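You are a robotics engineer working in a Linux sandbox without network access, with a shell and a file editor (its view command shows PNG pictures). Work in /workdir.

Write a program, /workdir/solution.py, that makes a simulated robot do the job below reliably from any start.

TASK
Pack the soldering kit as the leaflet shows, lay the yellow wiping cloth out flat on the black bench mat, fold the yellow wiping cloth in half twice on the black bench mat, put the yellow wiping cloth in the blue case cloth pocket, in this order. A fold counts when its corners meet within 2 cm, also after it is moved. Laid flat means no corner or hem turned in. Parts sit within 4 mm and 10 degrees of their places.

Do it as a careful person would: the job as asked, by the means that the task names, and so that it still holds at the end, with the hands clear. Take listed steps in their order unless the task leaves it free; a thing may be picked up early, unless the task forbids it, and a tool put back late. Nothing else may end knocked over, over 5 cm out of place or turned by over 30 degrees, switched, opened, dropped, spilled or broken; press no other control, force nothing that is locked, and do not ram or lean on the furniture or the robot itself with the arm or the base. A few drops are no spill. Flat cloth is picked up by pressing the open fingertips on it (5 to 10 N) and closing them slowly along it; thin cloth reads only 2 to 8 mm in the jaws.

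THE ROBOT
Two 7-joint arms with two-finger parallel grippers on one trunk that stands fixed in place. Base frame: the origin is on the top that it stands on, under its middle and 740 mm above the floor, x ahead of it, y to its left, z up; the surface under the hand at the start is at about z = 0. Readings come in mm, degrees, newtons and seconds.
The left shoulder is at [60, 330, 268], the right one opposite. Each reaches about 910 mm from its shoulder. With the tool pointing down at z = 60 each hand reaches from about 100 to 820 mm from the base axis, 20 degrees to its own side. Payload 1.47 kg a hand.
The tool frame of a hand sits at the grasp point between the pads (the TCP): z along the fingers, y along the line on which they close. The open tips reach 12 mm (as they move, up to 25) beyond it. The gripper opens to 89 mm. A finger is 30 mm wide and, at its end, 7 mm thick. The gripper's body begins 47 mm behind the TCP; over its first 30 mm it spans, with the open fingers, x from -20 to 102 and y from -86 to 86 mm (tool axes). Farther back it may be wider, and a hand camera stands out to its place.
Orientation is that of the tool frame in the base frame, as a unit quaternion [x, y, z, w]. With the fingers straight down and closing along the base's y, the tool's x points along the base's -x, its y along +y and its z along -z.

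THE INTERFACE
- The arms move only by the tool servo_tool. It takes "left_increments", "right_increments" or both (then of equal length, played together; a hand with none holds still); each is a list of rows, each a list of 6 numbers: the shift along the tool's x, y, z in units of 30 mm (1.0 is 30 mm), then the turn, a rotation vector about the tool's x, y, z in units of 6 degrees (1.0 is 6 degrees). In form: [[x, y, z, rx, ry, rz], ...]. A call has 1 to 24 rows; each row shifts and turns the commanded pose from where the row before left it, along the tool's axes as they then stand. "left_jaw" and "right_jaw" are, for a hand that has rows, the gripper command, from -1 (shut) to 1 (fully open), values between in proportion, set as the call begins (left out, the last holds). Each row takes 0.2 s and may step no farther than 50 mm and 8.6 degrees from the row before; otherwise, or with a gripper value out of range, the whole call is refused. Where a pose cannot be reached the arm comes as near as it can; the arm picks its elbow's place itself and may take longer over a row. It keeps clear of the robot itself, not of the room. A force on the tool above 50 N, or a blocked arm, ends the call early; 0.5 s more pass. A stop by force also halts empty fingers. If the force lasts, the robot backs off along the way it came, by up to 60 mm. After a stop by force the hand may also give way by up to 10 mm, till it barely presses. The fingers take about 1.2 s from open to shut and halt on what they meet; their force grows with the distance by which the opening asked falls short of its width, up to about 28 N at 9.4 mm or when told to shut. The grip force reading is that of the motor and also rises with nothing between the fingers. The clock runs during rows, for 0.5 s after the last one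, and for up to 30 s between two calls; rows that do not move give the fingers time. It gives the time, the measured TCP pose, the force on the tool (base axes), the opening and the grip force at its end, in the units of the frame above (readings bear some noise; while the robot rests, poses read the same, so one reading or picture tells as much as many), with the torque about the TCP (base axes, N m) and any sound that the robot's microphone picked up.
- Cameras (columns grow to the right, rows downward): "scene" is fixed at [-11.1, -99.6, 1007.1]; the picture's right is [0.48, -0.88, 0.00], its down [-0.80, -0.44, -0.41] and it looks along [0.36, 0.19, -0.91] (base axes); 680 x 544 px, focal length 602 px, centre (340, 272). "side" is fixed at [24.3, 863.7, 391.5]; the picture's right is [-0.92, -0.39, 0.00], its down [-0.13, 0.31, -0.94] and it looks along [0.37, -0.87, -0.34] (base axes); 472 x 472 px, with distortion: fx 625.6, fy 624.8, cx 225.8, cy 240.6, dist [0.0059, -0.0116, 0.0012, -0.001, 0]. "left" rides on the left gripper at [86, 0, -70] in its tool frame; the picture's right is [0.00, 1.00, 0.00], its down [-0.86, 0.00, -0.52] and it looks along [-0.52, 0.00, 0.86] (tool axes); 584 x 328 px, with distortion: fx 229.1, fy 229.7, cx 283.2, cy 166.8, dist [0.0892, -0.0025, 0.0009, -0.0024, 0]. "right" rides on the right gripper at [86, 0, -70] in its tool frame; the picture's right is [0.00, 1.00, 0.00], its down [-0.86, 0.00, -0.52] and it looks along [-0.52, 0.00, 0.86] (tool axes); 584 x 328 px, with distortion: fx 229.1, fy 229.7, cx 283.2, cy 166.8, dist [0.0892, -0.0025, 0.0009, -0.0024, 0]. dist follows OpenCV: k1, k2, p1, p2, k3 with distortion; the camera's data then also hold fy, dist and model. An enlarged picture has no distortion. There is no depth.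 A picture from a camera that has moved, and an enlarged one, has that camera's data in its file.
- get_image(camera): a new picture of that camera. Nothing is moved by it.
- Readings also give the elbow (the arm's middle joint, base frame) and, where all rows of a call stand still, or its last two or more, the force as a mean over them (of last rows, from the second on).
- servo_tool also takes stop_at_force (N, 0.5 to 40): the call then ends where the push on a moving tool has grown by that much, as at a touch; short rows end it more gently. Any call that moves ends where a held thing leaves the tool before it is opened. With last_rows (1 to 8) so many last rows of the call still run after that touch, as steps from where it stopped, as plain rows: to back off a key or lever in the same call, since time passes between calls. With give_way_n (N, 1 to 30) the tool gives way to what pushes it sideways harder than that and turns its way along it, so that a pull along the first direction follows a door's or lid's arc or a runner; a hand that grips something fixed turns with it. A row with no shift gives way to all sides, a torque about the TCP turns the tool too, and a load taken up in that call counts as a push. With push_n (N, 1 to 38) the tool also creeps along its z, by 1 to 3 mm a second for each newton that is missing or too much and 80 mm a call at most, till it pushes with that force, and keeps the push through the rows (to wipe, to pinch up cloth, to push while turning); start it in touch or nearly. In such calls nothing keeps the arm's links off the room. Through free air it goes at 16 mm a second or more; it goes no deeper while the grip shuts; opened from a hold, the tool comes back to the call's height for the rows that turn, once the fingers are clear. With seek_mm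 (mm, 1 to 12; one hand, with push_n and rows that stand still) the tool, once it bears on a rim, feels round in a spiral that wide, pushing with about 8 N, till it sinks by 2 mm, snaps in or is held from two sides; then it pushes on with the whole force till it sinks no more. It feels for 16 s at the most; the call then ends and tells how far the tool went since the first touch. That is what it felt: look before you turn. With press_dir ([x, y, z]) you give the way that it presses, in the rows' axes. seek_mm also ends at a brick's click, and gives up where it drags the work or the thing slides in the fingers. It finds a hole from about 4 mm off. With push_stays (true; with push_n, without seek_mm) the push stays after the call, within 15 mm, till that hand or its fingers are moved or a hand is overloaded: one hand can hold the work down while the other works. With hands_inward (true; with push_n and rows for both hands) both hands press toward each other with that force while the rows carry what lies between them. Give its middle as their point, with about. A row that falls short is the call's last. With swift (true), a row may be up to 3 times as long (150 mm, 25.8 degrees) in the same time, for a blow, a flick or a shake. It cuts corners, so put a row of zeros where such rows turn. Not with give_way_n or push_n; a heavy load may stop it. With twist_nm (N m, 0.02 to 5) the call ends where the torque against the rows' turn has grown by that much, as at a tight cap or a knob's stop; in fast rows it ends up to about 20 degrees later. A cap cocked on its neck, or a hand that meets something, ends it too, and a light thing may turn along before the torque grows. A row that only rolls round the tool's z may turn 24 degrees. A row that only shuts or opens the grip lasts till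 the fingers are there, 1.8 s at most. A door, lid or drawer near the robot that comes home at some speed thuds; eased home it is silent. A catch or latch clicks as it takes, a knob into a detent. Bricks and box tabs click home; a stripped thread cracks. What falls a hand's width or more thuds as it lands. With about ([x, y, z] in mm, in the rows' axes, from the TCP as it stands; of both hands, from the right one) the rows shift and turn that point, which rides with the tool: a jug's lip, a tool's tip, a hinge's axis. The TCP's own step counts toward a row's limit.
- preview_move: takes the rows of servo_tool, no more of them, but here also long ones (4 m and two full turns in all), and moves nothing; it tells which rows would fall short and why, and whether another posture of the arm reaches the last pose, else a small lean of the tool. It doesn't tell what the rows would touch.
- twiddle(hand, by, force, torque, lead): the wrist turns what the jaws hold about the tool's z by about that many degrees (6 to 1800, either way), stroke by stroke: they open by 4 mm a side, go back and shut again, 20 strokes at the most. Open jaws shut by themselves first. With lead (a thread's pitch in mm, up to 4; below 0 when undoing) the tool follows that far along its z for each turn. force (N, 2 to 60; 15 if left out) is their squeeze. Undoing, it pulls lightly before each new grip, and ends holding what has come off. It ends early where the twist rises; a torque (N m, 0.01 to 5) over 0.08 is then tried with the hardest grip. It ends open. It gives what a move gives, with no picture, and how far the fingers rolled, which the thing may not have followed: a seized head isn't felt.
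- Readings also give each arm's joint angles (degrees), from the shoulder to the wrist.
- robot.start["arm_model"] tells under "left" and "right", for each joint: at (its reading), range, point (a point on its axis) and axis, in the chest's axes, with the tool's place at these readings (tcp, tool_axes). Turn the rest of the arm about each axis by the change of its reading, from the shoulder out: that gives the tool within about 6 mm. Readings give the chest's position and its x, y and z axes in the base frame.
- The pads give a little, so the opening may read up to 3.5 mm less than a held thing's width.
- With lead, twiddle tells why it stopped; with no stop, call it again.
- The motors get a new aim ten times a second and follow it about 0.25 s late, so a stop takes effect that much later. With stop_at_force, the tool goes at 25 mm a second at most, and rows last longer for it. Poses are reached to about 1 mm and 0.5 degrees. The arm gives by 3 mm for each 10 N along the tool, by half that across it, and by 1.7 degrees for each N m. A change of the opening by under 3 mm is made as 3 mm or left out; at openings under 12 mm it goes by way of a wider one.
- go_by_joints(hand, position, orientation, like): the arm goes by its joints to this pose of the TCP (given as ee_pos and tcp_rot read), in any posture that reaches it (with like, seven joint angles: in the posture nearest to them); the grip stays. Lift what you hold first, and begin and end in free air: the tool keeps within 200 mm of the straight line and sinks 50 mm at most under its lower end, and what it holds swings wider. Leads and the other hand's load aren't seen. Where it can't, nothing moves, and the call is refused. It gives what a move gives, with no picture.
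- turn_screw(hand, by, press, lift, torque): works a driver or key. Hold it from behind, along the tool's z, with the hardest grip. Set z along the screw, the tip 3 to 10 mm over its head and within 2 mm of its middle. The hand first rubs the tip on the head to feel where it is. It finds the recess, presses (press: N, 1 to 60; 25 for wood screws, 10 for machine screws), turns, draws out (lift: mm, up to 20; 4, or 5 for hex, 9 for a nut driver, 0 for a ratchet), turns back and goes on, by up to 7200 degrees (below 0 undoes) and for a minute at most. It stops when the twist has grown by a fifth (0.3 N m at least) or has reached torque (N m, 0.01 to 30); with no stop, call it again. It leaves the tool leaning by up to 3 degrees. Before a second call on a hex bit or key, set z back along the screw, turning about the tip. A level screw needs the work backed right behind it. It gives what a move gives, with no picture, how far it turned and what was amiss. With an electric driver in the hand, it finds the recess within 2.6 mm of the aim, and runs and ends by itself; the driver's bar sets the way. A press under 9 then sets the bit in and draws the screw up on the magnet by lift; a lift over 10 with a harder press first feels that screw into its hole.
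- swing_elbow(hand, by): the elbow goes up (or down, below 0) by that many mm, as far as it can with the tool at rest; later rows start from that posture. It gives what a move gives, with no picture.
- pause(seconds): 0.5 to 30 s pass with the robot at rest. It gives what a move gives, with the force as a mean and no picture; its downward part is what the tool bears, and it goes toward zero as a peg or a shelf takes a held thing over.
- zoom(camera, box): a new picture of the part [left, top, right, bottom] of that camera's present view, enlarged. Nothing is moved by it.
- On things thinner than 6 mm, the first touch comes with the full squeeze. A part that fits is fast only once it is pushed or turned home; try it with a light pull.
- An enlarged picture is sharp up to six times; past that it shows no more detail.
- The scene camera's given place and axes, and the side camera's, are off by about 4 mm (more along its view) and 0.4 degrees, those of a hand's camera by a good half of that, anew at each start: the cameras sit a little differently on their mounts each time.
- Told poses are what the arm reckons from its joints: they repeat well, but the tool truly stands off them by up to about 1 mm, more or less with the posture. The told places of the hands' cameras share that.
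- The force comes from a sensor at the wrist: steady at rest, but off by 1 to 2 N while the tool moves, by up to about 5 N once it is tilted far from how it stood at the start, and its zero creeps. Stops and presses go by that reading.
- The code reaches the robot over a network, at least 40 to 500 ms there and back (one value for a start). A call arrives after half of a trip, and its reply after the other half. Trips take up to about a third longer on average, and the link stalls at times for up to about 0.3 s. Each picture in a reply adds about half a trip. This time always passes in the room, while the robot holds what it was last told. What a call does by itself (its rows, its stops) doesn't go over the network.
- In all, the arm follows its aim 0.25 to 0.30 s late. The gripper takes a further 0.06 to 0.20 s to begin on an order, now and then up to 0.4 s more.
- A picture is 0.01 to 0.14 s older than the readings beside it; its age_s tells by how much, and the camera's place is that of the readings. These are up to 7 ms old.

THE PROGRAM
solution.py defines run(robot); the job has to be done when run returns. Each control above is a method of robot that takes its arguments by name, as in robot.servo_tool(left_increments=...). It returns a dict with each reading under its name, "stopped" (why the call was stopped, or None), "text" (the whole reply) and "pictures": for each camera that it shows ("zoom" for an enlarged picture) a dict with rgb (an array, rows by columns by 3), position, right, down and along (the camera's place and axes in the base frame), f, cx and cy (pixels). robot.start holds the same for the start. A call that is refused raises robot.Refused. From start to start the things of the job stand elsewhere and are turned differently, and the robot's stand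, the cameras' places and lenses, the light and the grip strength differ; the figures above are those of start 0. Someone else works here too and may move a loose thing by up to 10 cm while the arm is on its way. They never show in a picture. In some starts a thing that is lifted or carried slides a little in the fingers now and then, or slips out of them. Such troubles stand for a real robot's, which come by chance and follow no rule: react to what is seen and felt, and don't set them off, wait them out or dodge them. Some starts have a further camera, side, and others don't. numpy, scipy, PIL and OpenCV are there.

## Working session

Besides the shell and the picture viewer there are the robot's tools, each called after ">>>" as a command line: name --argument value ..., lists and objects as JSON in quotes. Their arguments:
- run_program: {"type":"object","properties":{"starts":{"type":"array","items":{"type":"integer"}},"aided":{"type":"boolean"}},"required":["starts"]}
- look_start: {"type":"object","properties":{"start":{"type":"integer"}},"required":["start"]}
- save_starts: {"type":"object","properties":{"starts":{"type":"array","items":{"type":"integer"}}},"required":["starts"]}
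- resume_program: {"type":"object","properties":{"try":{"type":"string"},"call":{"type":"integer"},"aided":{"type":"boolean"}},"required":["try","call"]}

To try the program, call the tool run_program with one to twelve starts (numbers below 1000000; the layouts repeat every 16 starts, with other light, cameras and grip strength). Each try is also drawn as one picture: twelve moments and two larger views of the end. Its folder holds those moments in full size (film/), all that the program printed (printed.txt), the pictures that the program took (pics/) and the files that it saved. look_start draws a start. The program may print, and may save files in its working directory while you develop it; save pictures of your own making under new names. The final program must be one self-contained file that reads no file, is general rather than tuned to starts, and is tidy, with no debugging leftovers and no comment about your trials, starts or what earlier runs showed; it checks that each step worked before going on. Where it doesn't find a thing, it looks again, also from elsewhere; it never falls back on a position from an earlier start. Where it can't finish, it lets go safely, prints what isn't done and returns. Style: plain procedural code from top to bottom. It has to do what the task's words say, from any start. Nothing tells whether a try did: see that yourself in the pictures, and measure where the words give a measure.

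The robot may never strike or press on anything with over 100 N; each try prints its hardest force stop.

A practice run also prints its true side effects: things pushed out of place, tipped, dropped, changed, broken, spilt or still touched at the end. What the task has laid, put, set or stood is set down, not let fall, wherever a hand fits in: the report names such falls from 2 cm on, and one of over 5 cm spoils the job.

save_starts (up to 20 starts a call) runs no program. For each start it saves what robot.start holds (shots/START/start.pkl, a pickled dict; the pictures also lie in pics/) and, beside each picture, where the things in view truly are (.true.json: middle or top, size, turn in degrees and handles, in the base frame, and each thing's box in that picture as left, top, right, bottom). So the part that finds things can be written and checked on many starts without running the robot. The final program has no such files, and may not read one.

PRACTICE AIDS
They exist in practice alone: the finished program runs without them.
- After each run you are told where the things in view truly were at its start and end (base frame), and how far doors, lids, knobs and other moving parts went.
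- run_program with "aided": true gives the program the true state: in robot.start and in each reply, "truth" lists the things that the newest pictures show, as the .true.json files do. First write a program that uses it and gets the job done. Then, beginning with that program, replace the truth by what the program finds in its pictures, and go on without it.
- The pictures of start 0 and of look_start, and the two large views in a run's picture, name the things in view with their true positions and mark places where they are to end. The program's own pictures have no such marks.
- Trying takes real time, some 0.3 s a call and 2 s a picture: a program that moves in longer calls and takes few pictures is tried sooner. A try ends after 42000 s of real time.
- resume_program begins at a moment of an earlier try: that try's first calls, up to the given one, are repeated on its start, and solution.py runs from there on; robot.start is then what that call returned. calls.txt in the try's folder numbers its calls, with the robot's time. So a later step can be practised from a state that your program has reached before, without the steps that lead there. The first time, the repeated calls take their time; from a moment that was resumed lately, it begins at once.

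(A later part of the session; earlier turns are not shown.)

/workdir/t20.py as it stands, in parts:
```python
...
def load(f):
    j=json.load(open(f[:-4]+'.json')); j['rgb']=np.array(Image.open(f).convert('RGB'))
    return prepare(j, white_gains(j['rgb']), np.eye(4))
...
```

View /workdir/v/m_flat.png

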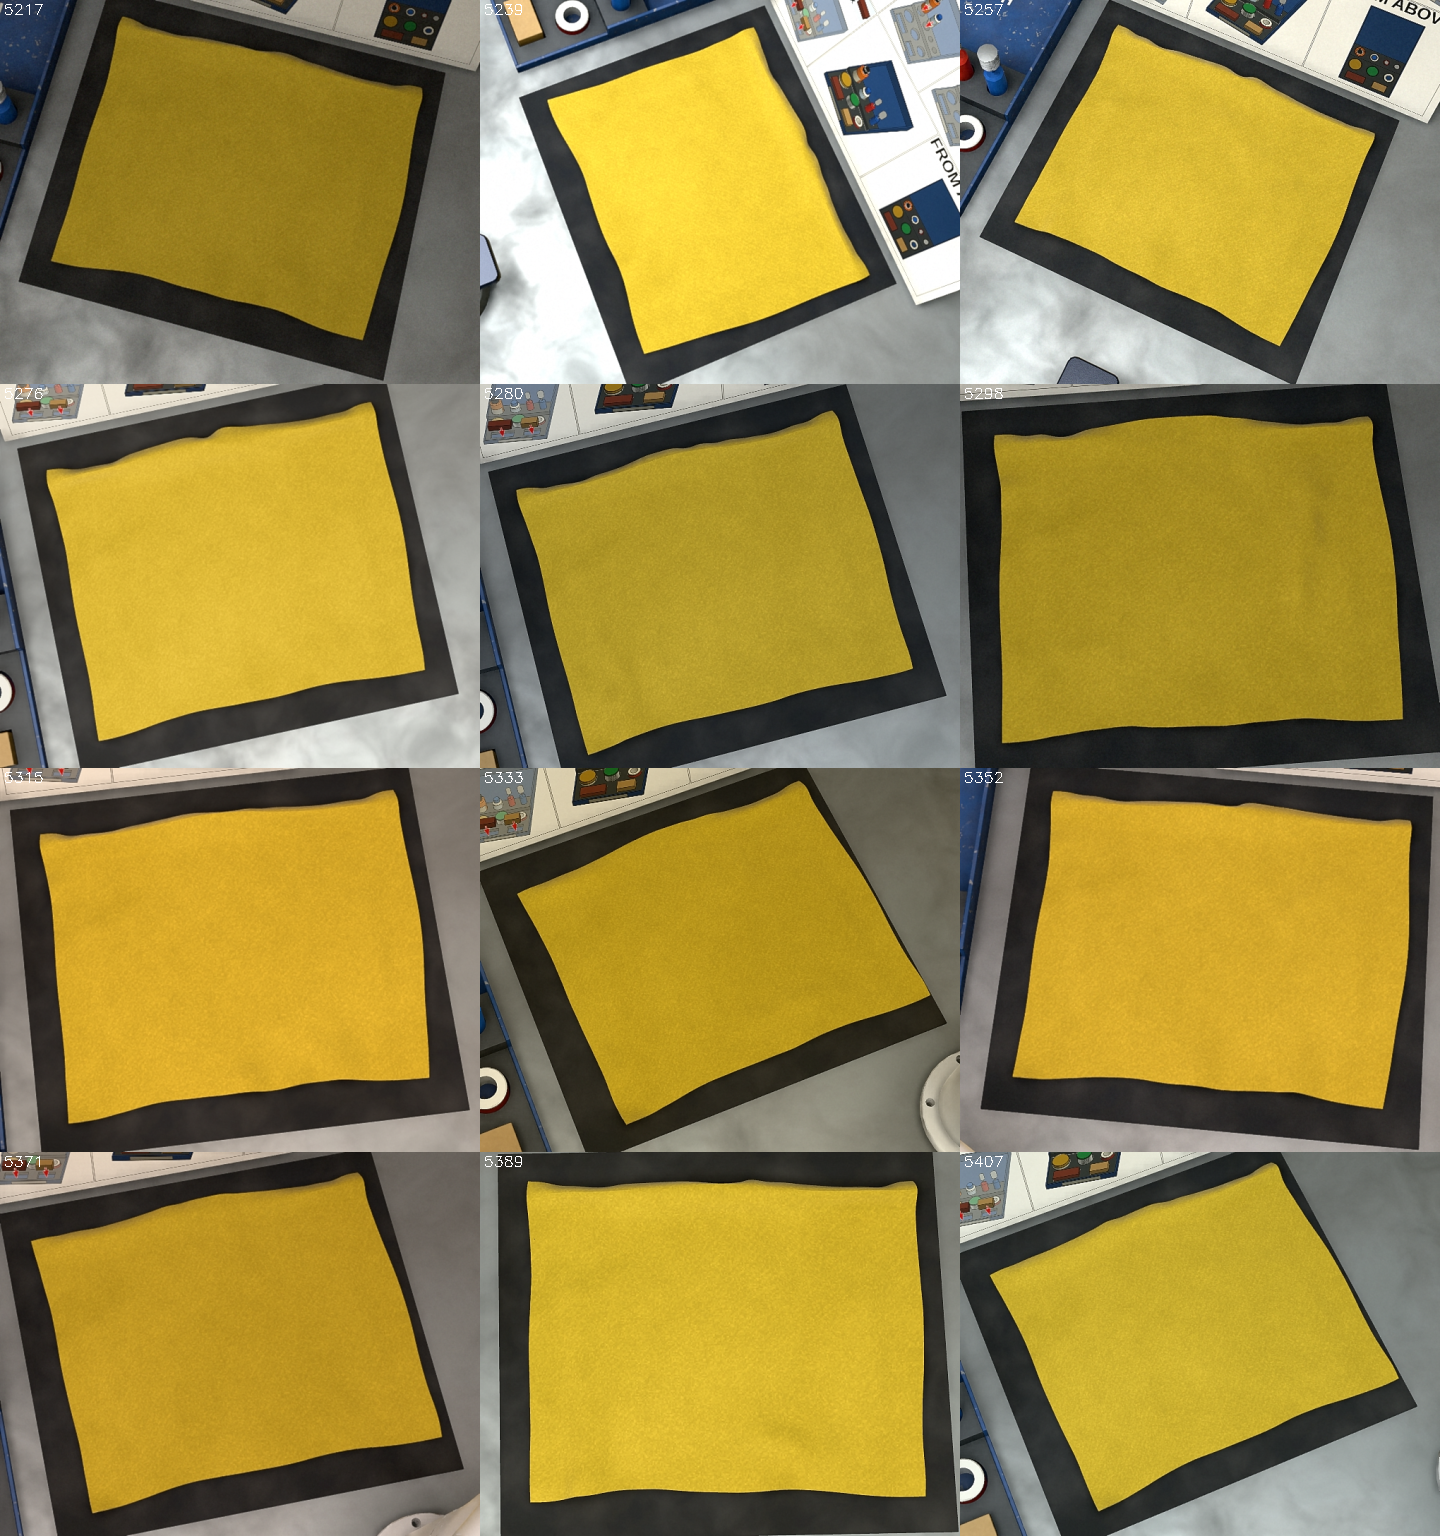

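View /workdir/v/m_f1.png

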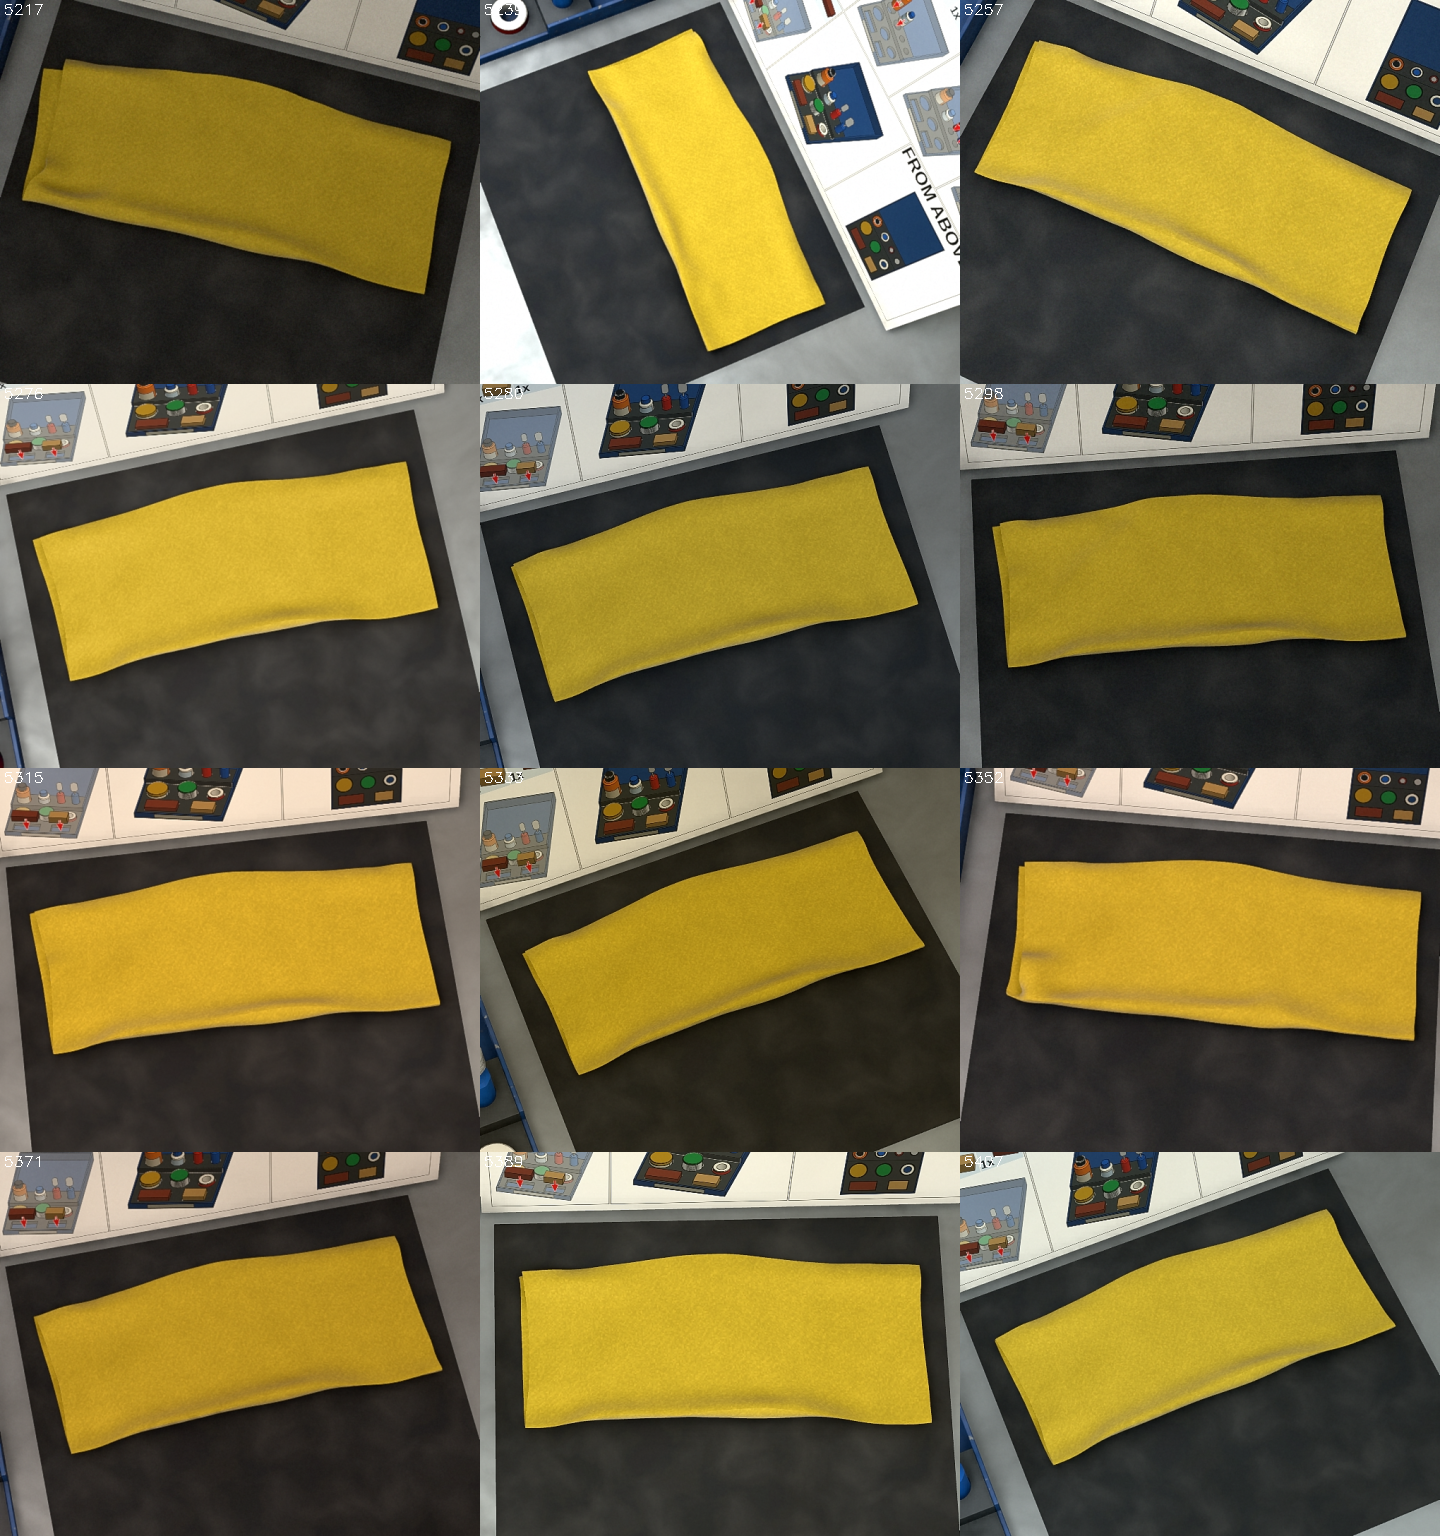

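View /workdir/v/m_f2.png

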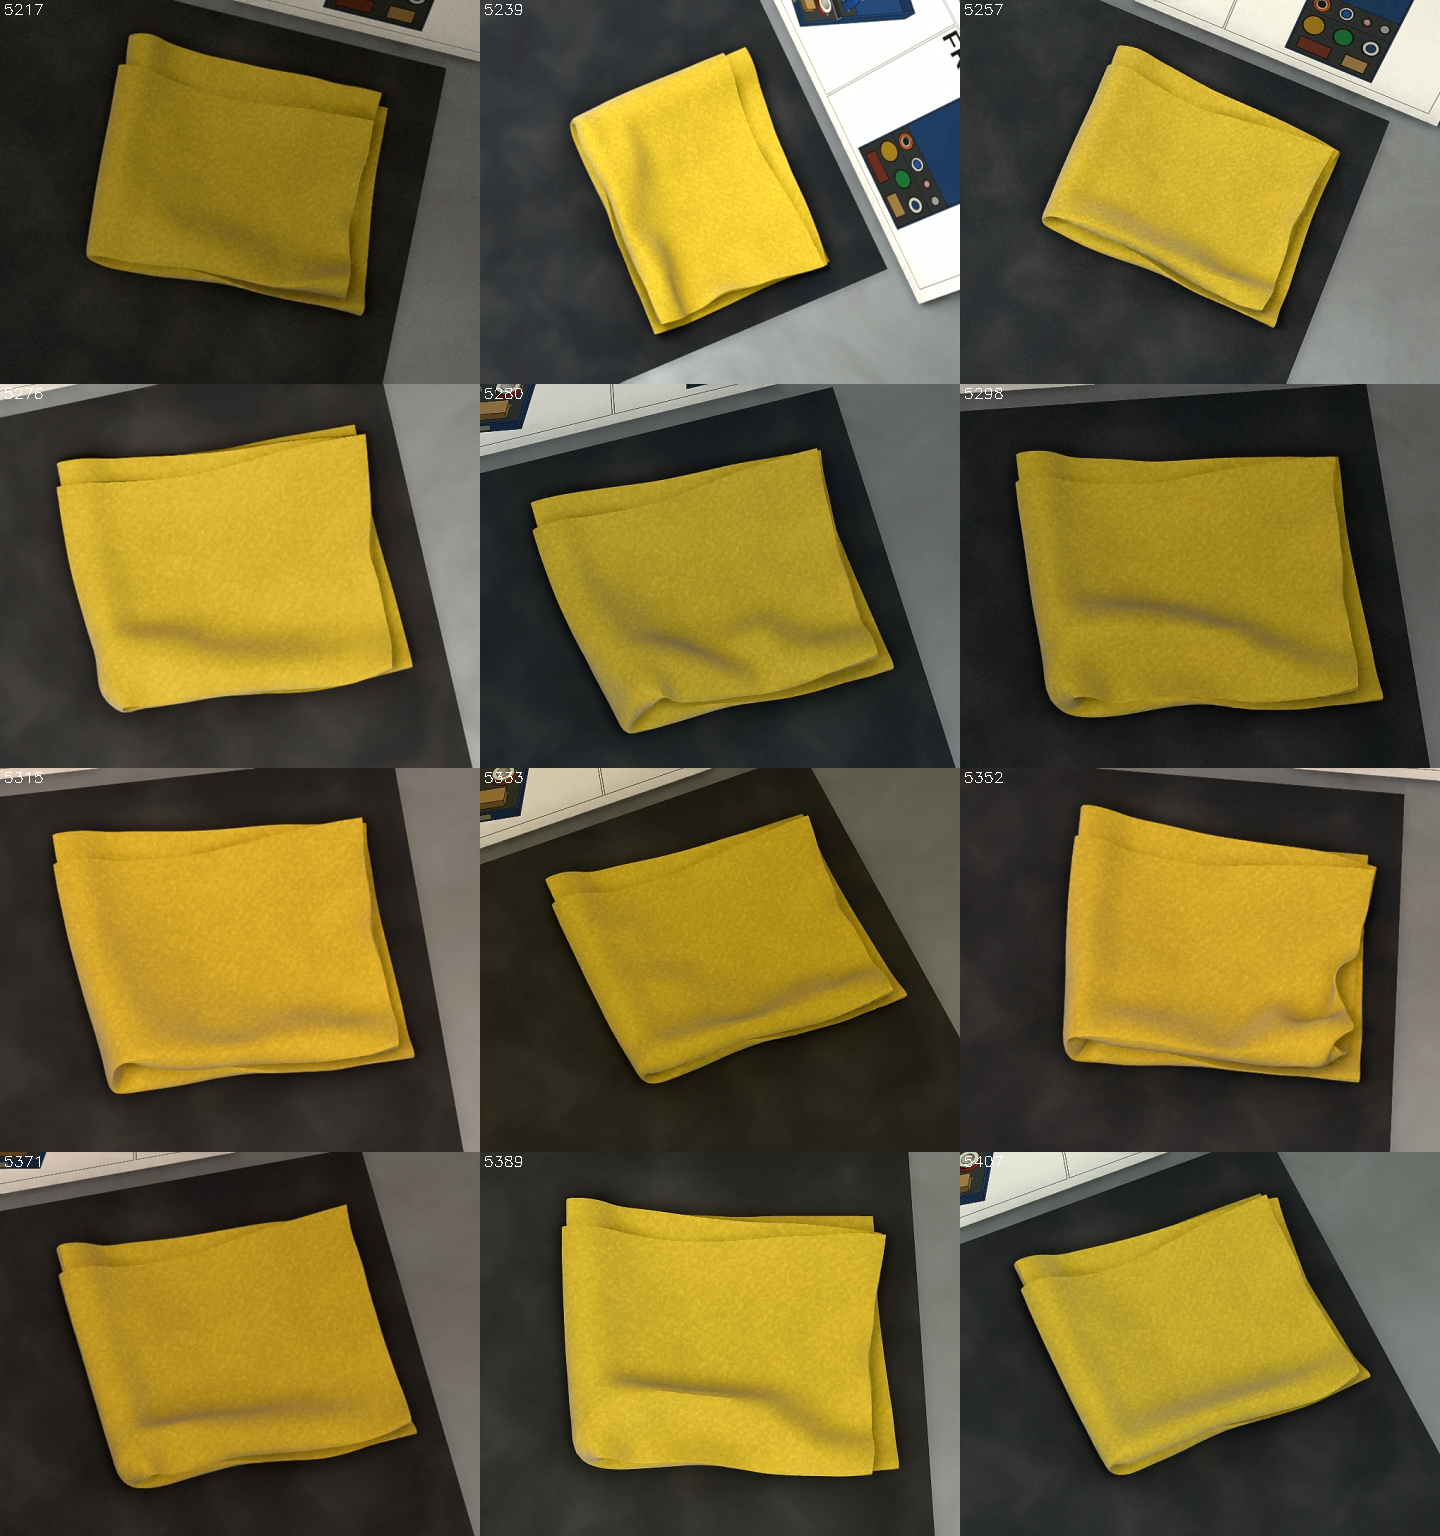

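```bash
cd /workdir && cat src/f_pack.py
```

```text
# ---------------------------------------------------------------- taking a part from one place to another

HOVER = 60
GRIP_MARGIN = 14
RELEASE_MARGIN = 7


def grips(name, lying, tips):
    """The ways to hold a part down to a height on it: the tool's pose in the part's frame, the width and a cost."""
    x, y, _ = PARTS[name]['size']
    if lying:
        choices = [(0, tilt, y, abs(tilt - 67) / 5) for tilt in (67, 75)]
    elif is_round(name):
        choices = [(0, tilt, x, abs(tilt) / 4) for tilt in (0, 12, 28)]
    else:
        choices = [(90, tilt, x, abs(tilt) / 10) for tilt in (0, 20, -20)] + [(0, tilt, y, 5) for tilt in (0, 25)]
    return [(grip_at(name, yaw, tilt, width, tips - 2 * bool(tilt and not lying)), width, cost)
            for yaw, tilt, width, cost in choices]


def grip_at(name, yaw, tilt, width, tips):
    tip, sine, cosine = tip_reach(width), math.sin(math.radians(abs(tilt))), math.cos(math.radians(tilt))
    back = (tip - 9) * sine
    if tilt > 45:
        back = max(back, tip * sine + FINGER_HALF * cosine - (PARTS[name]['size'][0] / 2 - 2))
    height = tips + tip * cosine + FINGER_HALF * sine
    return pose_of((*(turn('z', yaw) @ [back * np.sign(tilt), 0, height]), yaw, tilt, 0))


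def top_grips(name):
    """The ways to hold a lying part from straight above, across it or by its ends."""
    _, y, z = PARTS[name]['size']
    heights = (45, 17) if is_brush(name) else (z / 2,)
    return [(frame((0, 0, height), turn('x', spin + skew)) @ grip_at(name, 0, 90, width, -FINGER_HALF), width,
             abs(skew) / 2 + (heights[0] - height) / 10) for height in heights
            for spin, width in ((0, y), (180, y), (90, z), (270, z)) for skew in (0, 15, -15) if width < 80]


def alike(name, pose):
    """The poses in which an upright part looks the same."""
    spins = [0] if is_lying(pose) else range(0, 360, 15 if is_round(name) else 180)
    return [pose @ frame(rotation=turn('z', spin)) for spin in spins]


def with_part(name, grip, width):
    """The hand's boxes and one around the part that it holds."""
    points = apply(np.linalg.inv(grip), hull_of(name))
    return np.concatenate([hand_boxes(width), [[points.min(0), points.max(0)]]])


def arm_cost(hand, goal):
    """How awkward a stance is for the arm."""
    yaw, radius = SIDE[hand] * goal[3], np.linalg.norm(wrist_way(hand, goal))
    if not -25 < yaw < 250:
        return math.inf
    return max(0, 10 - yaw) / 15 + max(0, yaw - 110) / 60 + max(0, radius - 640) / 12 + max(0, 190 - radius) / 25


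def roomy(poses, grip, width, points):
    """Those of a part's poses that leave room for the hand, each with a cost for how little."""
    boxes = hand_boxes(min(width, FULL_OPENING))
    rooms = [min(gap(frame((0, 0, lift)) @ pose @ grip, boxes, points) for lift in (8, 35)) for pose in poses]
    return [(pose, 12 * max(0, 1 - room / 12) ** 2) for pose, room in zip(poses, rooms) if room > 1.5]


def plan_transfer(job, name, targets, choices, rim, limit):
    """Chooses a hand, a grip and routes that take a part to one of the targets, over a rim of some height."""
    part = levelled(job['parts'][name])
    points = obstacles(job, but=name)
    options = []
    for grip, width, grip_cost in choices:
        starts = roomy(alike(name, part), grip, width + GRIP_MARGIN, points)
        ends = roomy(targets, grip, width + RELEASE_MARGIN, points[points[:, 2] > rim])
        for hand, (start, start_cost), (target, end_cost) in itertools.product(HANDS, starts, ends):
            pick, place = stance_of(start @ grip, hand), stance_of(target @ grip, hand)
            cost = (grip_cost + start_cost + end_cost + arm_cost(hand, pick) + arm_cost(hand, place)
                    + abs(pick[3] - place[3]) / 150 + (stance(job, hand)[2] > 350)
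                    + 4 * sum(np.abs(pick - failed).max() < 20 for failed in job['failed picks']))
            if place[4] > 45:
                cost += 4 * (1 + pose_of(place)[1, 2] * SIDE[hand])
            options.append(dict(cost=cost, hand=hand, grip=grip, width=width, pick=pick, place=place, target=target,
                                rise=rim - apply(target, hull_of(name))[:, 2].min() + 14))
    options = sorted((plan for plan in options if plan['cost'] < limit), key=lambda plan: plan['cost'])
    for hand in dict.fromkeys(plan['hand'] for plan in options):
        park(job, [other(hand)])
        plan = first_workable(job, name, [plan for plan in options if plan['hand'] == hand])
        if plan:
            log(name, hand, round(plan['cost'], 1), plan['pick'], plan['place'], [round(way[2]) for way in plan['carry']])
            return plan
    log('NO WAY', name, len(options))
    return None


def first_workable(job, name, options):
    """The first of one hand's options that its arm can carry out, with its routes."""
    approaches, beyond = {}, set()
    vias = apply(job['case'], [(x, -CASE_HALF[1] - 45, 0) for x in (-140, 60)])[:, :2]
    for plan in options:
        hand, pick, place = plan['hand'], plan['pick'], plan['place']
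        start, end = [tuple(np.round(each)) for each in (pick, place)]
        if end in beyond or len(beyond) + len(approaches) > 12:
            continue
        if start not in approaches:
            boxes = hand_boxes(min(plan['width'] + GRIP_MARGIN, FULL_OPENING))
            ways = routes(hand, stance(job, hand), pick + HOVER * UP, boxes, obstacles(job))
            approaches[start] = first_in_reach(job, hand, ways, after=[pick])
        if approaches[start]:
            boxes = with_part(name, plan['grip'], plan['width'])
            ways = routes(hand, pick, place + plan['rise'] * UP, boxes, obstacles(job, but=name), vias)
            carry = first_in_reach(job, hand, ways, [*approaches[start], pick], [place])
            if carry:
                return {**plan, 'approach': approaches[start], 'carry': carry}
            beyond.add(end)
    return None


def close_view(job, hand, name, pose):
    size = np.array(PARTS[name]['size'])
    return take(job, hand, block_around(pose, size[:2] / 2 + 14, size[2]))


def holds(job, plan):
    return -8 < opening(job, plan['hand']) - plan['width'] < 3


def pick_up(job, name, plan):
    """Goes to the part, looks at it once more and grips it. Returns whether it is held."""
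    hand, width = plan['hand'], plan['width']
    spread = min(width + GRIP_MARGIN, FULL_OPENING)
    set_jaws(job, [hand], spread)
    if not go_along(job, hand, plan['approach']):
        return False
    view = take(job, hand)
    if not track(job, view, name):
        survey_parts(job, loose(job))
        return False
    for each in loose(job):
        if each != name:
            track(job, view, each, least=.65)
    part = min(alike(name, levelled(job['parts'][name])),
               key=lambda pose: np.abs(pose @ plan['grip'] - pose_of(plan['pick']))[:3, :3].sum())
    pick = stance_of(part @ plan['grip'], hand)
    room = gap(pose_of(pick + 8 * UP), hand_boxes(spread), obstacles(job, but=name))
    if np.abs(pick - plan['pick']).max() > 15 or room < .5 or not go_along(job, hand, [pick + (HOVER - 5) * UP]):
        return False
    stopped = move(job, {hand: pick}, stop_at_force=6)
    if stopped and stance(job, hand)[2] < pick[2] + 7:
        pick[2] = stance(job, hand)[2] + 1.5
        stopped = move(job, {hand: pick})
    there, sure = refit(close_view(job, hand, name, part), name, part, 5)
    log('  before grip', bool(stopped), sure, (there - part)[:3, 3])
    if not stopped and arrived(job, {hand: pick}) and sure > .2 and np.linalg.norm((there - part)[:3, 3]) < 4:
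        set_jaws(job, [hand], width - 11)
        if holds(job, plan):
            part[:2, 3] = (tool(job, hand) @ np.linalg.inv(plan['grip']))[:2, 3]
            fitted, sure = refit(close_view(job, hand, name, part), name, part, 2.5)
            log('  gripped', sure, np.linalg.inv(part)[:3] @ fitted[:, 3], opening(job, hand))
            plan['rest'] = fitted if sure > .3 else part
            plan['grip'] = np.linalg.inv(plan['rest']) @ tool(job, hand)
            return True
        set_jaws(job, [hand], spread)
    move(job, {hand: pick + HOVER * UP})
    return False


def fetch(job, name, plan):
    """Picks a part up and carries it over its target. Returns whether it is held there."""
    hand = plan['hand']
    if not pick_up(job, name, plan):
        log('  not picked', job['reading']['stopped'], opening(job, hand))
        job['failed picks'].append(plan['pick'])
        return False
    lifted = stance(job, hand)
    lifted[2] = plan['carry'][0][2]
    if go_along(job, hand, [lifted, *plan['carry'][1:]], 150) and holds(job, plan):
        return True
    give_up(job, name, plan)
    return False


def let_go(job, hands):
    """Lowers whatever these hands still hold till it rests, and opens them."""
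    for hand in hands:
        if opening(job, hand) > 1.2 and job['reading'][hand + '_grasp_force'] > 8:
            here = stance(job, hand)
            move(job, {hand: here + (25 - here[2]) * UP}, stop_at_force=4)
            set_jaws(job, [hand], opening(job, hand) + GRIP_MARGIN)
            lift_off(job, [hand])


def give_up(job, name, plan):
    """Sets a part back where it was taken from or else down where it is, and looks where one that has fallen lies."""
    hand = plan['hand']
    log('LOST', name, opening(job, hand), stance(job, hand))
    job['failed picks'].append(plan['pick'])
    if holds(job, plan):
        above = stance_of(plan['rest'] @ plan['grip'], hand) + 25 * UP
        boxes = with_part(name, plan['grip'], plan['width'])
        way = first_in_reach(job, hand, routes(hand, stance(job, hand), above, boxes, obstacles(job, but=name)))
        if way and go_along(job, hand, way, 150):
            return set_down(job, name, plan, plan['rest'])
    let_go(job, [hand])
    job['dropped'].add(name)
    survey_parts(job, loose(job))


def creep(job, hand, goal, force):
    """Goes slowly to a stance, till the hand meets something."""
    here = stance(job, hand)
    count = math.ceil(np.linalg.norm((goal - here)[:3]) / 2 + .01)
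    return follow(job, {hand: np.linspace(here, goal, count + 1)[1:]}, stop_at_force=force)


def set_down(job, name, plan, pose):
    hand = plan['hand']
    creep(job, hand, stance_of(pose @ plan['grip'], hand) - 6 * UP, 4)
    let_part_go(job, name, plan, pose)


def let_part_go(job, name, plan, pose):
    """Opens the fingers a little and draws them off a part that rests in this pose."""
    hand = plan['hand']
    set_jaws(job, [hand], plan['width'] + RELEASE_MARGIN)
    job['parts'][name] = pose
    here = stance(job, hand)
    if here[4] > 45:
        away = np.r_[-45 * tool(job, hand)[:3, 2], 0, 0, 0]
    else:
        away = (apply(pose, hull_of(name))[:, 2].max() + 15 - here[2] + tip_reach(plan['width'])) * UP
    move(job, {hand: here + away}, 100)


def free_poses(job, name, rotations):
    """The poses of a part on the mat, in these rotations, that keep it farthest from other things."""
    spots = apply(job['mat'], lattice(range(-60, 61, 15), range(-90, 121, 15), [MAT_TOP]))
    poses = np.array([frame(spot) @ resting(name, rotation) for spot in spots for rotation in rotations])
    axes = poses[:, None, :2, 3] + np.linspace(0, PARTS[name]['size'][2], 5)[:, None] * poses[:, None, :2, 2]
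    rooms = KDTree(obstacles(job, but=name)[:, :2]).query(axes)[0].min(1)
    return [poses[best] for best in np.argsort(-rooms)[:24] if rooms[best] > rooms.max() - 10]


def shift(job, name):
    """Moves a part to a free place on the mat. Returns whether there is a way.

    One that has tipped over is stood up there, or else laid down so that the hand has room for that.
    """
    lying, ways = is_lying(job['parts'][name]), []
    if not is_brush(name):
        tips = max(PARTS[name]['size'][2] / 2 - 20, 1) if lying else PARTS[name]['tips']
        ways.append((grips(name, lying, tips), [turn('z', each) for each in range(0, 360, 15)]))
    if lying:
        ways.append((top_grips(name), [turn('ZY', (each, 90)) for each in (120, 150, 180)]))
    for choices, rotations in ways:
        targets = [levelled(pose) for pose in free_poses(job, name, rotations)]
        plan = plan_transfer(job, name, targets, choices, MAT_TOP, math.inf)
        if plan:
            if fetch(job, name, plan):
                set_down(job, name, plan, plan['target'])
            return True
    return False


# ---------------------------------------------------------------- packing the kit

# For each try at a recess: which of the grips that the picture allows to go by, and the offsets to feel at.
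PROBES = ((0, [(0, 0), (1.6, 0), (-1.6, 0)]), (1, [(0, 0), (0, 1.5), (0, -1.5)]), (0, [(0, 0), (3.2, 0), (-3.2, 0)]))


def measure_in_hand(job, name, plan):
    """The tool's pose in the held part's frame if the part has stayed put, and if it has slid; the likelier first."""
    hand, grip = plan['hand'], plan['grip']
    expected = tool(job, hand) @ np.linalg.inv(grip)
    view = close_view(job, hand, name, expected)
    across = unit(grip[:3, 1] * [1, 1, 0])
    pads = frame(apply(grip, (0, 0, 8)), np.column_stack([np.cross(across, [0, 0, 1]), across, [0, 0, 1]]))
    sideways, highest = (np.arange(-6, 6.1), 7) if is_brush(name) else ([-.5, 0, .5], 2)
    slides = lattice(sideways, [-.6, 0, .6], np.arange(-11, highest + .1), [0], np.arange(-8, 8.1), [0])
    poses = expected @ pads @ nudge(slides) @ np.linalg.inv(pads)
    matches, sizes = outline_match(view, name, expected, poses), np.abs(slides) @ [1.5, 0, .5, 0, 1, 0]
    merits = matches - .03 * np.sqrt(sizes + 1)
    stayed, slid = np.where(sizes < 1.6, merits, -1).argmax(), merits.argmax()
    log('  in hand', matches[stayed], slides[stayed][[0, 2, 4]], matches[slid], slides[slid][[0, 2, 4]])
    order = [slid, stayed] if matches[slid] > matches[stayed] + .075 else [stayed, slid]
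    return np.linalg.inv(poses[order]) @ tool(job, hand)


def lower_in(job, hand, goal, depth, offsets):
    """Feels for the recess at these offsets from a stance that lies depth below its rim, and goes in."""
    for offset in offsets:
        aim = goal + np.r_[turn('z', goal[3])[:2, :2] @ offset, 0, 0, 0, 0]
        if move(job, {hand: aim + (depth + 5) * UP}, 60) or not arrived(job, {hand: aim + (depth + 5) * UP}):
            return False
        if not creep(job, hand, aim + max(depth - 6, 0) * UP, 3):
            move(job, {hand: aim}, stop_at_force=7)
            log('  lowered', offset, bool(job['reading']['stopped']), stance(job, hand) - aim)
            if stance(job, hand)[2] < aim[2] + depth / 4:
                return True
        log('  rim', offset, stance(job, hand) - aim - depth * UP, job['reading'][hand + '_force'], job['reading'][hand + '_ft_torque'])
        move(job, {hand: np.r_[stance(job, hand)[:2], aim[2] + depth + 5, aim[3:]]}, 60)
    return False


def put_in(job, name, plan):
    """Lines the held part up with its recess, lowers it and lets go. Returns whether it went in."""
    hand = plan['hand']
    target = np.linalg.inv(plan['case']) @ plan['target']
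    for choice, offsets in PROBES:
        grip = measure_in_hand(job, name, plan)[choice]
        job['parts'][name] = tool(job, hand) @ np.linalg.inv(grip)
        case = track_case(job, take(job, hand), hand)
        case = job['case'] if case is None else case
        goal = stance_of(case @ target @ grip, hand)
        tips = apply(pose_of(goal), box_corners(hand_boxes(plan['width'] + RELEASE_MARGIN)[[0, 3]]))[..., 2].min()
        short = max(0, foam_top(name) + case[2, 3] + 3 - tips)
        above = np.r_[goal[:2], stance(job, hand)[2], goal[3:]]
        if hindrance(job, hand, [above, goal + short * UP]):
            job['reading'] = job['robot'].swing_elbow(hand=hand, by=-70)
            log('  swung', job['reading'][hand + '_elbow'])
        went_in = lower_in(job, hand, goal + short * UP, foam_top(name) - CASE_FLOOR - short, offsets)
        if not holds(job, plan):
            break
        if went_in:
            let_part_go(job, name, plan, seat(name, job['case']))
            return True
        move(job, {hand: above})
    return False


def sits(job, view, name):
    """Whether a view shows the part in its recess."""
    target = seat(name, job['case'])
    pose, _, support = snap([view], part_edges(name), target, (2, 2, 2, 2, 2, 0), 3.5)
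    log('  seated', support, np.linalg.inv(target)[:3] @ pose @ [0, 0, 20, 1], likeness(view, name, pose[None])[0])
    return support > .2 and np.linalg.norm(apply(pose, (0, 0, 20)) - apply(target, (0, 0, 20))) < 8


def is_packed(job, name, hand):
    """Looks at a part that was let go in its recess, if need be a second time from above."""
    if sits(job, take(job, hand), name):
        return True
    park(job)
    return sits(job, take(job, 'scene', block_around(job['parts'][name], (60, 60), 120)), name)


def neighbours(job, name):
    """The loose parts that are close enough to a part to be in the hand's way, the nearest first."""
    own = KDTree(apply(job['parts'][name], surface(name)))
    gaps = {each: own.query(apply(job['parts'][each], surface(each)))[0].min()
            for each in loose(job) if each != name and each in job['parts']}
    return [each for each in sorted(gaps, key=gaps.get) if gaps[each] < 80]


def pack_part(job, name):
    job['failed picks'], shifted = [], []
    for attempt in range(14):
        if name not in job['parts'] and survey_parts(job, [name]):
            continue
        lying, plan = is_lying(job['parts'][name]), None
        if lying == is_brush(name):
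            targets, choices = alike(name, seat(name, job['case'])), grips(name, lying, PARTS[name]['tips'])
            plan = plan_transfer(job, name, targets, choices, foam_top(name), 15 + attempt)
        if plan is None:
            movable = sorted((name, *neighbours(job, name)), key=shifted.count)
            shifted.append(next((each for each in movable if shift(job, each)), None))
            if shifted[-1] is None:
                survey_parts(job, loose(job))
            continue
        plan['case'] = job['case']
        if not fetch(job, name, plan):
            continue
        if not put_in(job, name, plan):
            give_up(job, name, plan)
            survey_parts(job, [name])
        elif is_packed(job, name, plan['hand']):
            job['packed'].append(name)
            return
        else:
            job['dropped'].add(name)
            del job['parts'][name]
    raise Unfinished(f'the {name} is not packed')


def pack_kit(job):
    survey_case(job)
    log('case', job['case'][:3, 3], heading(job['case']), [m[:3, 3] for m in job['mounts'].values()])
    survey_parts(job, list(PARTS))
    for name in PARTS:
        pack_part(job, name)
```

```bash
cd /workdir && for s in 5217 5280 5315 5371; do echo $s; head -3 runs/063_start$s/calls.txt; awk '{print $3}' runs/063_start$s/calls.txt | sort | uniq -c | tr '\n' ' '; echo; ls runs/063_start$s/film | tr '\n' ' '; echo; done
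```

```text
5217
1 1.0 s servo_tool
2 2.1 s servo_tool
3 5.5 s servo_tool
    751 s 
00_0s.png 01_36s.png 02_92s.png 03_135s.png 04_200s.png 05_309s.png 06_428s.png 07_652s.png 08_761s.png 09_854s.png 10_997s.png 11_1070s.png 
5280
1 3.5 s servo_tool
2 3.8 s get_image
3 10.3 s servo_tool
    730 s 
00_0s.png 01_43s.png 02_108s.png 03_152s.png 04_240s.png 05_399s.png 06_583s.png 07_908s.png 08_1060s.png 09_1172s.png 10_1376s.png 11_1448s.png 
5315
1 4.1 s servo_tool
2 5.4 s go_by_joints
3 5.5 s get_image
    656 s 
00_0s.png 01_34s.png 02_62s.png 03_135s.png 04_221s.png 05_307s.png 06_425s.png 07_532s.png 08_736s.png 09_885s.png 10_976s.png 11_1045s.png 
5371
1 1.1 s servo_tool
2 5.5 s servo_tool
3 6.9 s go_by_joints
    504 s 
00_0s.png 01_37s.png 02_79s.png 03_127s.png 04_181s.png 05_258s.png 06_355s.png 07_489s.png 08_640s.png 09_727s.png 10_815s.png 11_875s.png 
```

```bash
cd /workdir && python3 - <<'E'
import glob,os,cv2,numpy as np
rows=[]
for d in sorted(glob.glob('runs/063_start*')):
    pics=sorted(glob.glob(d+'/pics/*.png'),key=lambda f:int(os.path.basename(f).split('_')[0]))
    n=lambda f:int(os.path.basename(f).split('_')[0])
    print(d[-4:],[os.path.basename(f)[:-4].replace('_scene','s').replace('_zoom','z') for f in pics if f.endswith('scene.png')][:14], sum(f.endswith('zoom.png') for f in pics))
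E
```

```text
5217 ['000s', '005s', '661s', '673s', '701s', '725s', '773s', '803s'] 79
5239 ['000s', '005s', '325s', '337s', '364s', '389s', '440s', '471s'] 48
5257 ['000s', '002s', '332s', '344s', '371s', '397s', '446s', '479s'] 47
5276 ['000s', '002s', '306s', '318s', '346s', '360s', '385s', '434s', '466s'] 45
5280 ['000s', '002s', '624s', '636s', '662s', '676s', '700s', '748s', '781s'] 79
5298 ['000s', '002s', '315s', '329s', '357s', '382s', '431s', '462s'] 44
5315 ['000s', '004s', '559s', '570s', '597s', '621s', '669s', '700s'] 69
5333 ['000s', '004s', '356s', '368s', '395s', '409s', '434s', '484s', '515s'] 57
5352 ['000s', '005s', '333s', '345s', '356s', '383s', '408s', '457s', '489s'] 46
5371 ['000s', '007s', '389s', '402s', '429s', '443s', '468s', '516s', '549s'] 53
5389 ['000s', '002s', '324s', '337s', '364s', '378s', '403s', '452s', '484s'] 46
5407 ['000s', '008s', '306s', '318s', '345s', '359s', '384s', '433s', '464s'] 45
```

View /workdir/runs/063_start5280/film.png

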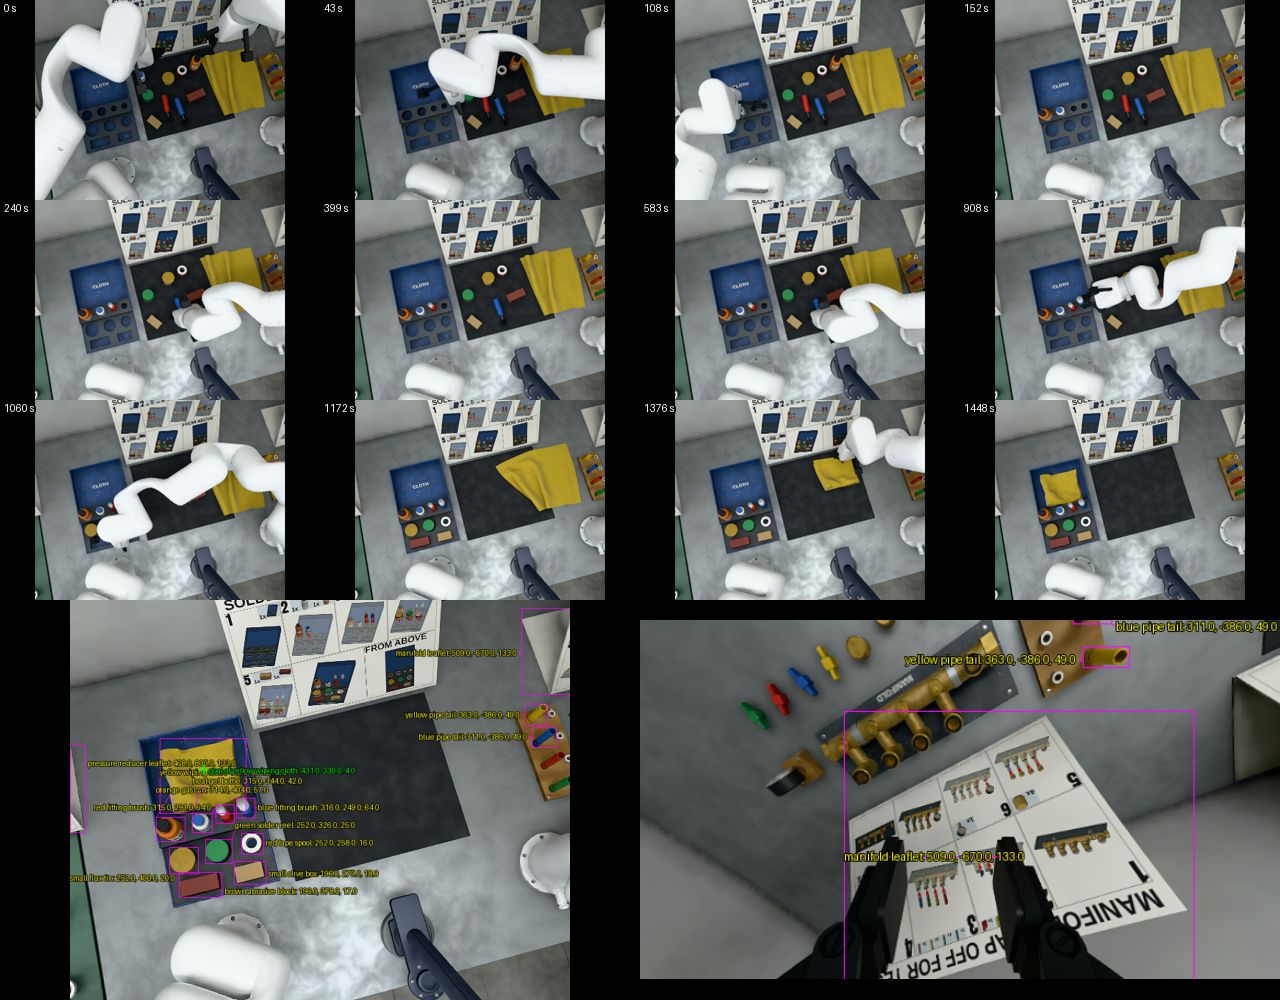

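```bash
cd /workdir && python3 - <<'E'
import glob,os,json,cv2,numpy as np
for s in (5217,5280,5315):
    d='runs/063_start%d'%s
    pics=sorted(glob.glob(d+'/pics/*.png'),key=lambda f:int(os.path.basename(f).split('_')[0]))
    out=[]
    for f in pics:
        b=os.path.basename(f)[:-4]
        if b.endswith(('left','right')):
            try:
                j=json.load(open(f[:-4]+'.json')); p=j['position']
                out.append('%s%s(%d,%d,%d)'%(b.split('_')[0],b.split('_')[1][0],*p))
            except Exception as e: out.append(b)
    print(s,' '.join(out)[:2600]); print()
E
```

```text
5217 000l(369,293,405) 000r(356,-136,316) 039l(162,-61,197) 051l(230,322,185) 060l(229,320,189) 068l(376,-72,211) 080l(252,345,199) 089l(253,344,219) 099r(163,76,123) 112r(313,241,219) 120r(314,201,193) 128r(172,33,123) 141r(313,197,220) 148r(315,159,194) 155r(237,157,168) 167r(168,279,137) 175r(170,278,138) 186l(142,112,170) 197l(169,306,144) 211l(169,305,144) 225l(168,305,144) 258l(162,72,169) 269l(169,305,143) 283l(168,304,144) 296l(166,304,143) 330l(196,46,170) 341l(169,306,143) 354l(169,307,145) 368l(167,305,142) 401l(237,42,171) 411l(169,304,144) 425l(169,305,144) 438l(166,303,140) 472l(278,59,172) 482l(169,305,143) 496l(166,306,142) 509l(168,304,144) 541l(137,141,169) 552l(169,305,143) 559l(168,304,154) 566l(340,95,170) 577l(170,379,139) 584l(169,379,144) 594r(152,225,169) 604r(194,362,140) 612r(196,362,142) 630l(129,-8,193) 642l(196,327,167) 649l(193,325,165)

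5280 000l(273,158,413) 000r(284,-127,420) 036l(397,70,197) 049l(294,260,185) 057l(293,259,189) 066l(395,-166,211) 078l(293,320,199) 087l(292,321,219) 098r(153,85,124) 111r(316,240,220) 119r(313,199,191) 127r(127,16,124) 148r(126,19,124) 161r(315,196,219) 175r(310,197,219) 188r(309,200,219) 222r(125,21,124) 234r(316,197,220) 248r(312,200,220) 262r(311,198,219) 295r(127,24,128) 307r(315,197,219) 321r(310,200,220) 334r(311,198,220) 367r(126,25,123) 379r(316,197,220) 392r(310,200,221) 406r(310,200,222) 437r(164,29,160) 454r(182,100,123) 465r(315,196,219) 473r(314,158,192) 479r(335,19,169) 490r(171,279,138) 497r(169,279,136) 507l(257,125,173) 518l(172,302,144) 525l(171,303,155) 532l(307,18,169) 543l(171,376,139) 550l(171,379,143) 559r(287,201,173) 570r(196,360,141) 577r(194,359,141) 593l(296,-106,196) 604l(198,325,167) 612l(195,328,165)

5315 000l(277,287,410) 000r(406,0,327) 038l(334,116,197) 050l(272,367,184) 059l(272,367,190) 067l(329,61,211) 079l(254,442,199) 087l(252,441,218) 096r(168,187,123) 109r(316,340,219) 116r(315,299,191) 124r(164,109,124) 137r(316,297,220) 144r(315,256,190) 156l(91,163,169) 214r(152,269,168) 225r(171,379,137) 232r(172,377,136) 243l(334,242,173) 260l(255,9,300) 267r(255,158,299) 274l(204,98,300) 276l(345,310,301) 284l(356,202,173) 293l(253,9,301) 300l(161,375,169) 308l(341,430,177) 331r(244,159,130) 354r(247,162,130) 379r(452,137,129) 400l(493,248,129) 430l(326,114,172) 441l(170,402,143) 448l(171,401,155) 455l(279,1,170) 466l(170,476,139) 473l(170,478,142) 481l(171,228,199) 491l(198,323,168) 499l(197,321,167) 506l(268,-37,170) 525l(309,126,170) 537l(197,390,139) 544l(196,389,139)
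```

```bash
cd /workdir && ls runs/063_start5217/pics/*.png | xargs -n1 basename | awk -F_ '$1>=186 && $1<=262' | tr '\n' ' '; echo; sed -n 186,258p runs/063_start5217/calls.txt | awk '{printf "%s:%s:%s ",$1,$2,substr($4,1,2)}'; echo; python3 - <<'E'
import glob,os,cv2,numpy as np
def sheet(items,name):
    ims=[]
    for s,b in items:
        f=glob.glob('runs/063_start%d/pics/%03d_*.png'%(s,b))
        if not f: continue
        im=cv2.resize(cv2.imread(f[0]),(584,328)); cv2.putText(im,'%d %s'%(s,os.path.basename(f[0])),(3,14),0,.5,(0,255,255),1); ims.append(im)
    while len(ims)%3: ims.append(0*ims[0])
    cv2.imwrite(name,np.vstack([np.hstack(ims[i:i+3]) for i in range(0,len(ims),3)]))
sheet([(5217,b) for b in (196,197,211,551,552,559)]+[(5280,b) for b in (160,161,175,464,465,473)],'v/m.png')
E
```

```text
186_left.png 190_zoom.png 192_zoom.png 196_zoom.png 197_left.png 210_zoom.png 211_left.png 224_zoom.png 225_left.png 250_zoom.png 251_zoom.png 258_left.png 262_zoom.png 
186:291.6:se 187:292.5:se 188:293.4:se 189:295.4:se 190:296.3:se 191:297.2:se 192:297.3:zo 193:297.7:ge 194:298.1:pr 195:299.0:se 196:301.2:se 197:302.1:se 198:303.1:se 199:305.1:se 200:306.0:se 201:306.9:se 202:308.8:se 203:309.7:se 204:310.6:se 205:310.8:pr 206:311.7:se 207:314.1:se 208:315.2:se 209:318.7:se 210:320.0:se 211:321.1:se 212:323.1:se 213:324.2:se 214:327.5:se 215:328.8:go 216:328.9:zo 217:329.4:zo 218:330.5:pr 219:330.9:pr 220:331.9:se 221:334.2:se 222:336.7:se 223:339.2:se 224:339.4:ge 225:342.1:se 226:345.1:se 227:345.2:zo 228:347.0:se 229:347.1:zo 230:348.6:se 231:351.0:se 232:352.0:se 233:352.1:zo 234:352.5:ge 235:352.9:pr 236:353.8:se 237:355.8:se 238:356.6:se 239:357.5:se 240:359.5:se 241:360.4:se 242:361.3:se 243:363.2:se 244:364.1:se 245:365.0:se 246:365.1:zo 247:365.5:ge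 248:365.9:pr 249:366.9:se 250:368.9:se 251:369.8:se 252:370.7:se 253:372.7:se 254:373.6:se 255:374.4:se 256:376.4:se 257:377.2:se 258:378.1:se 
```

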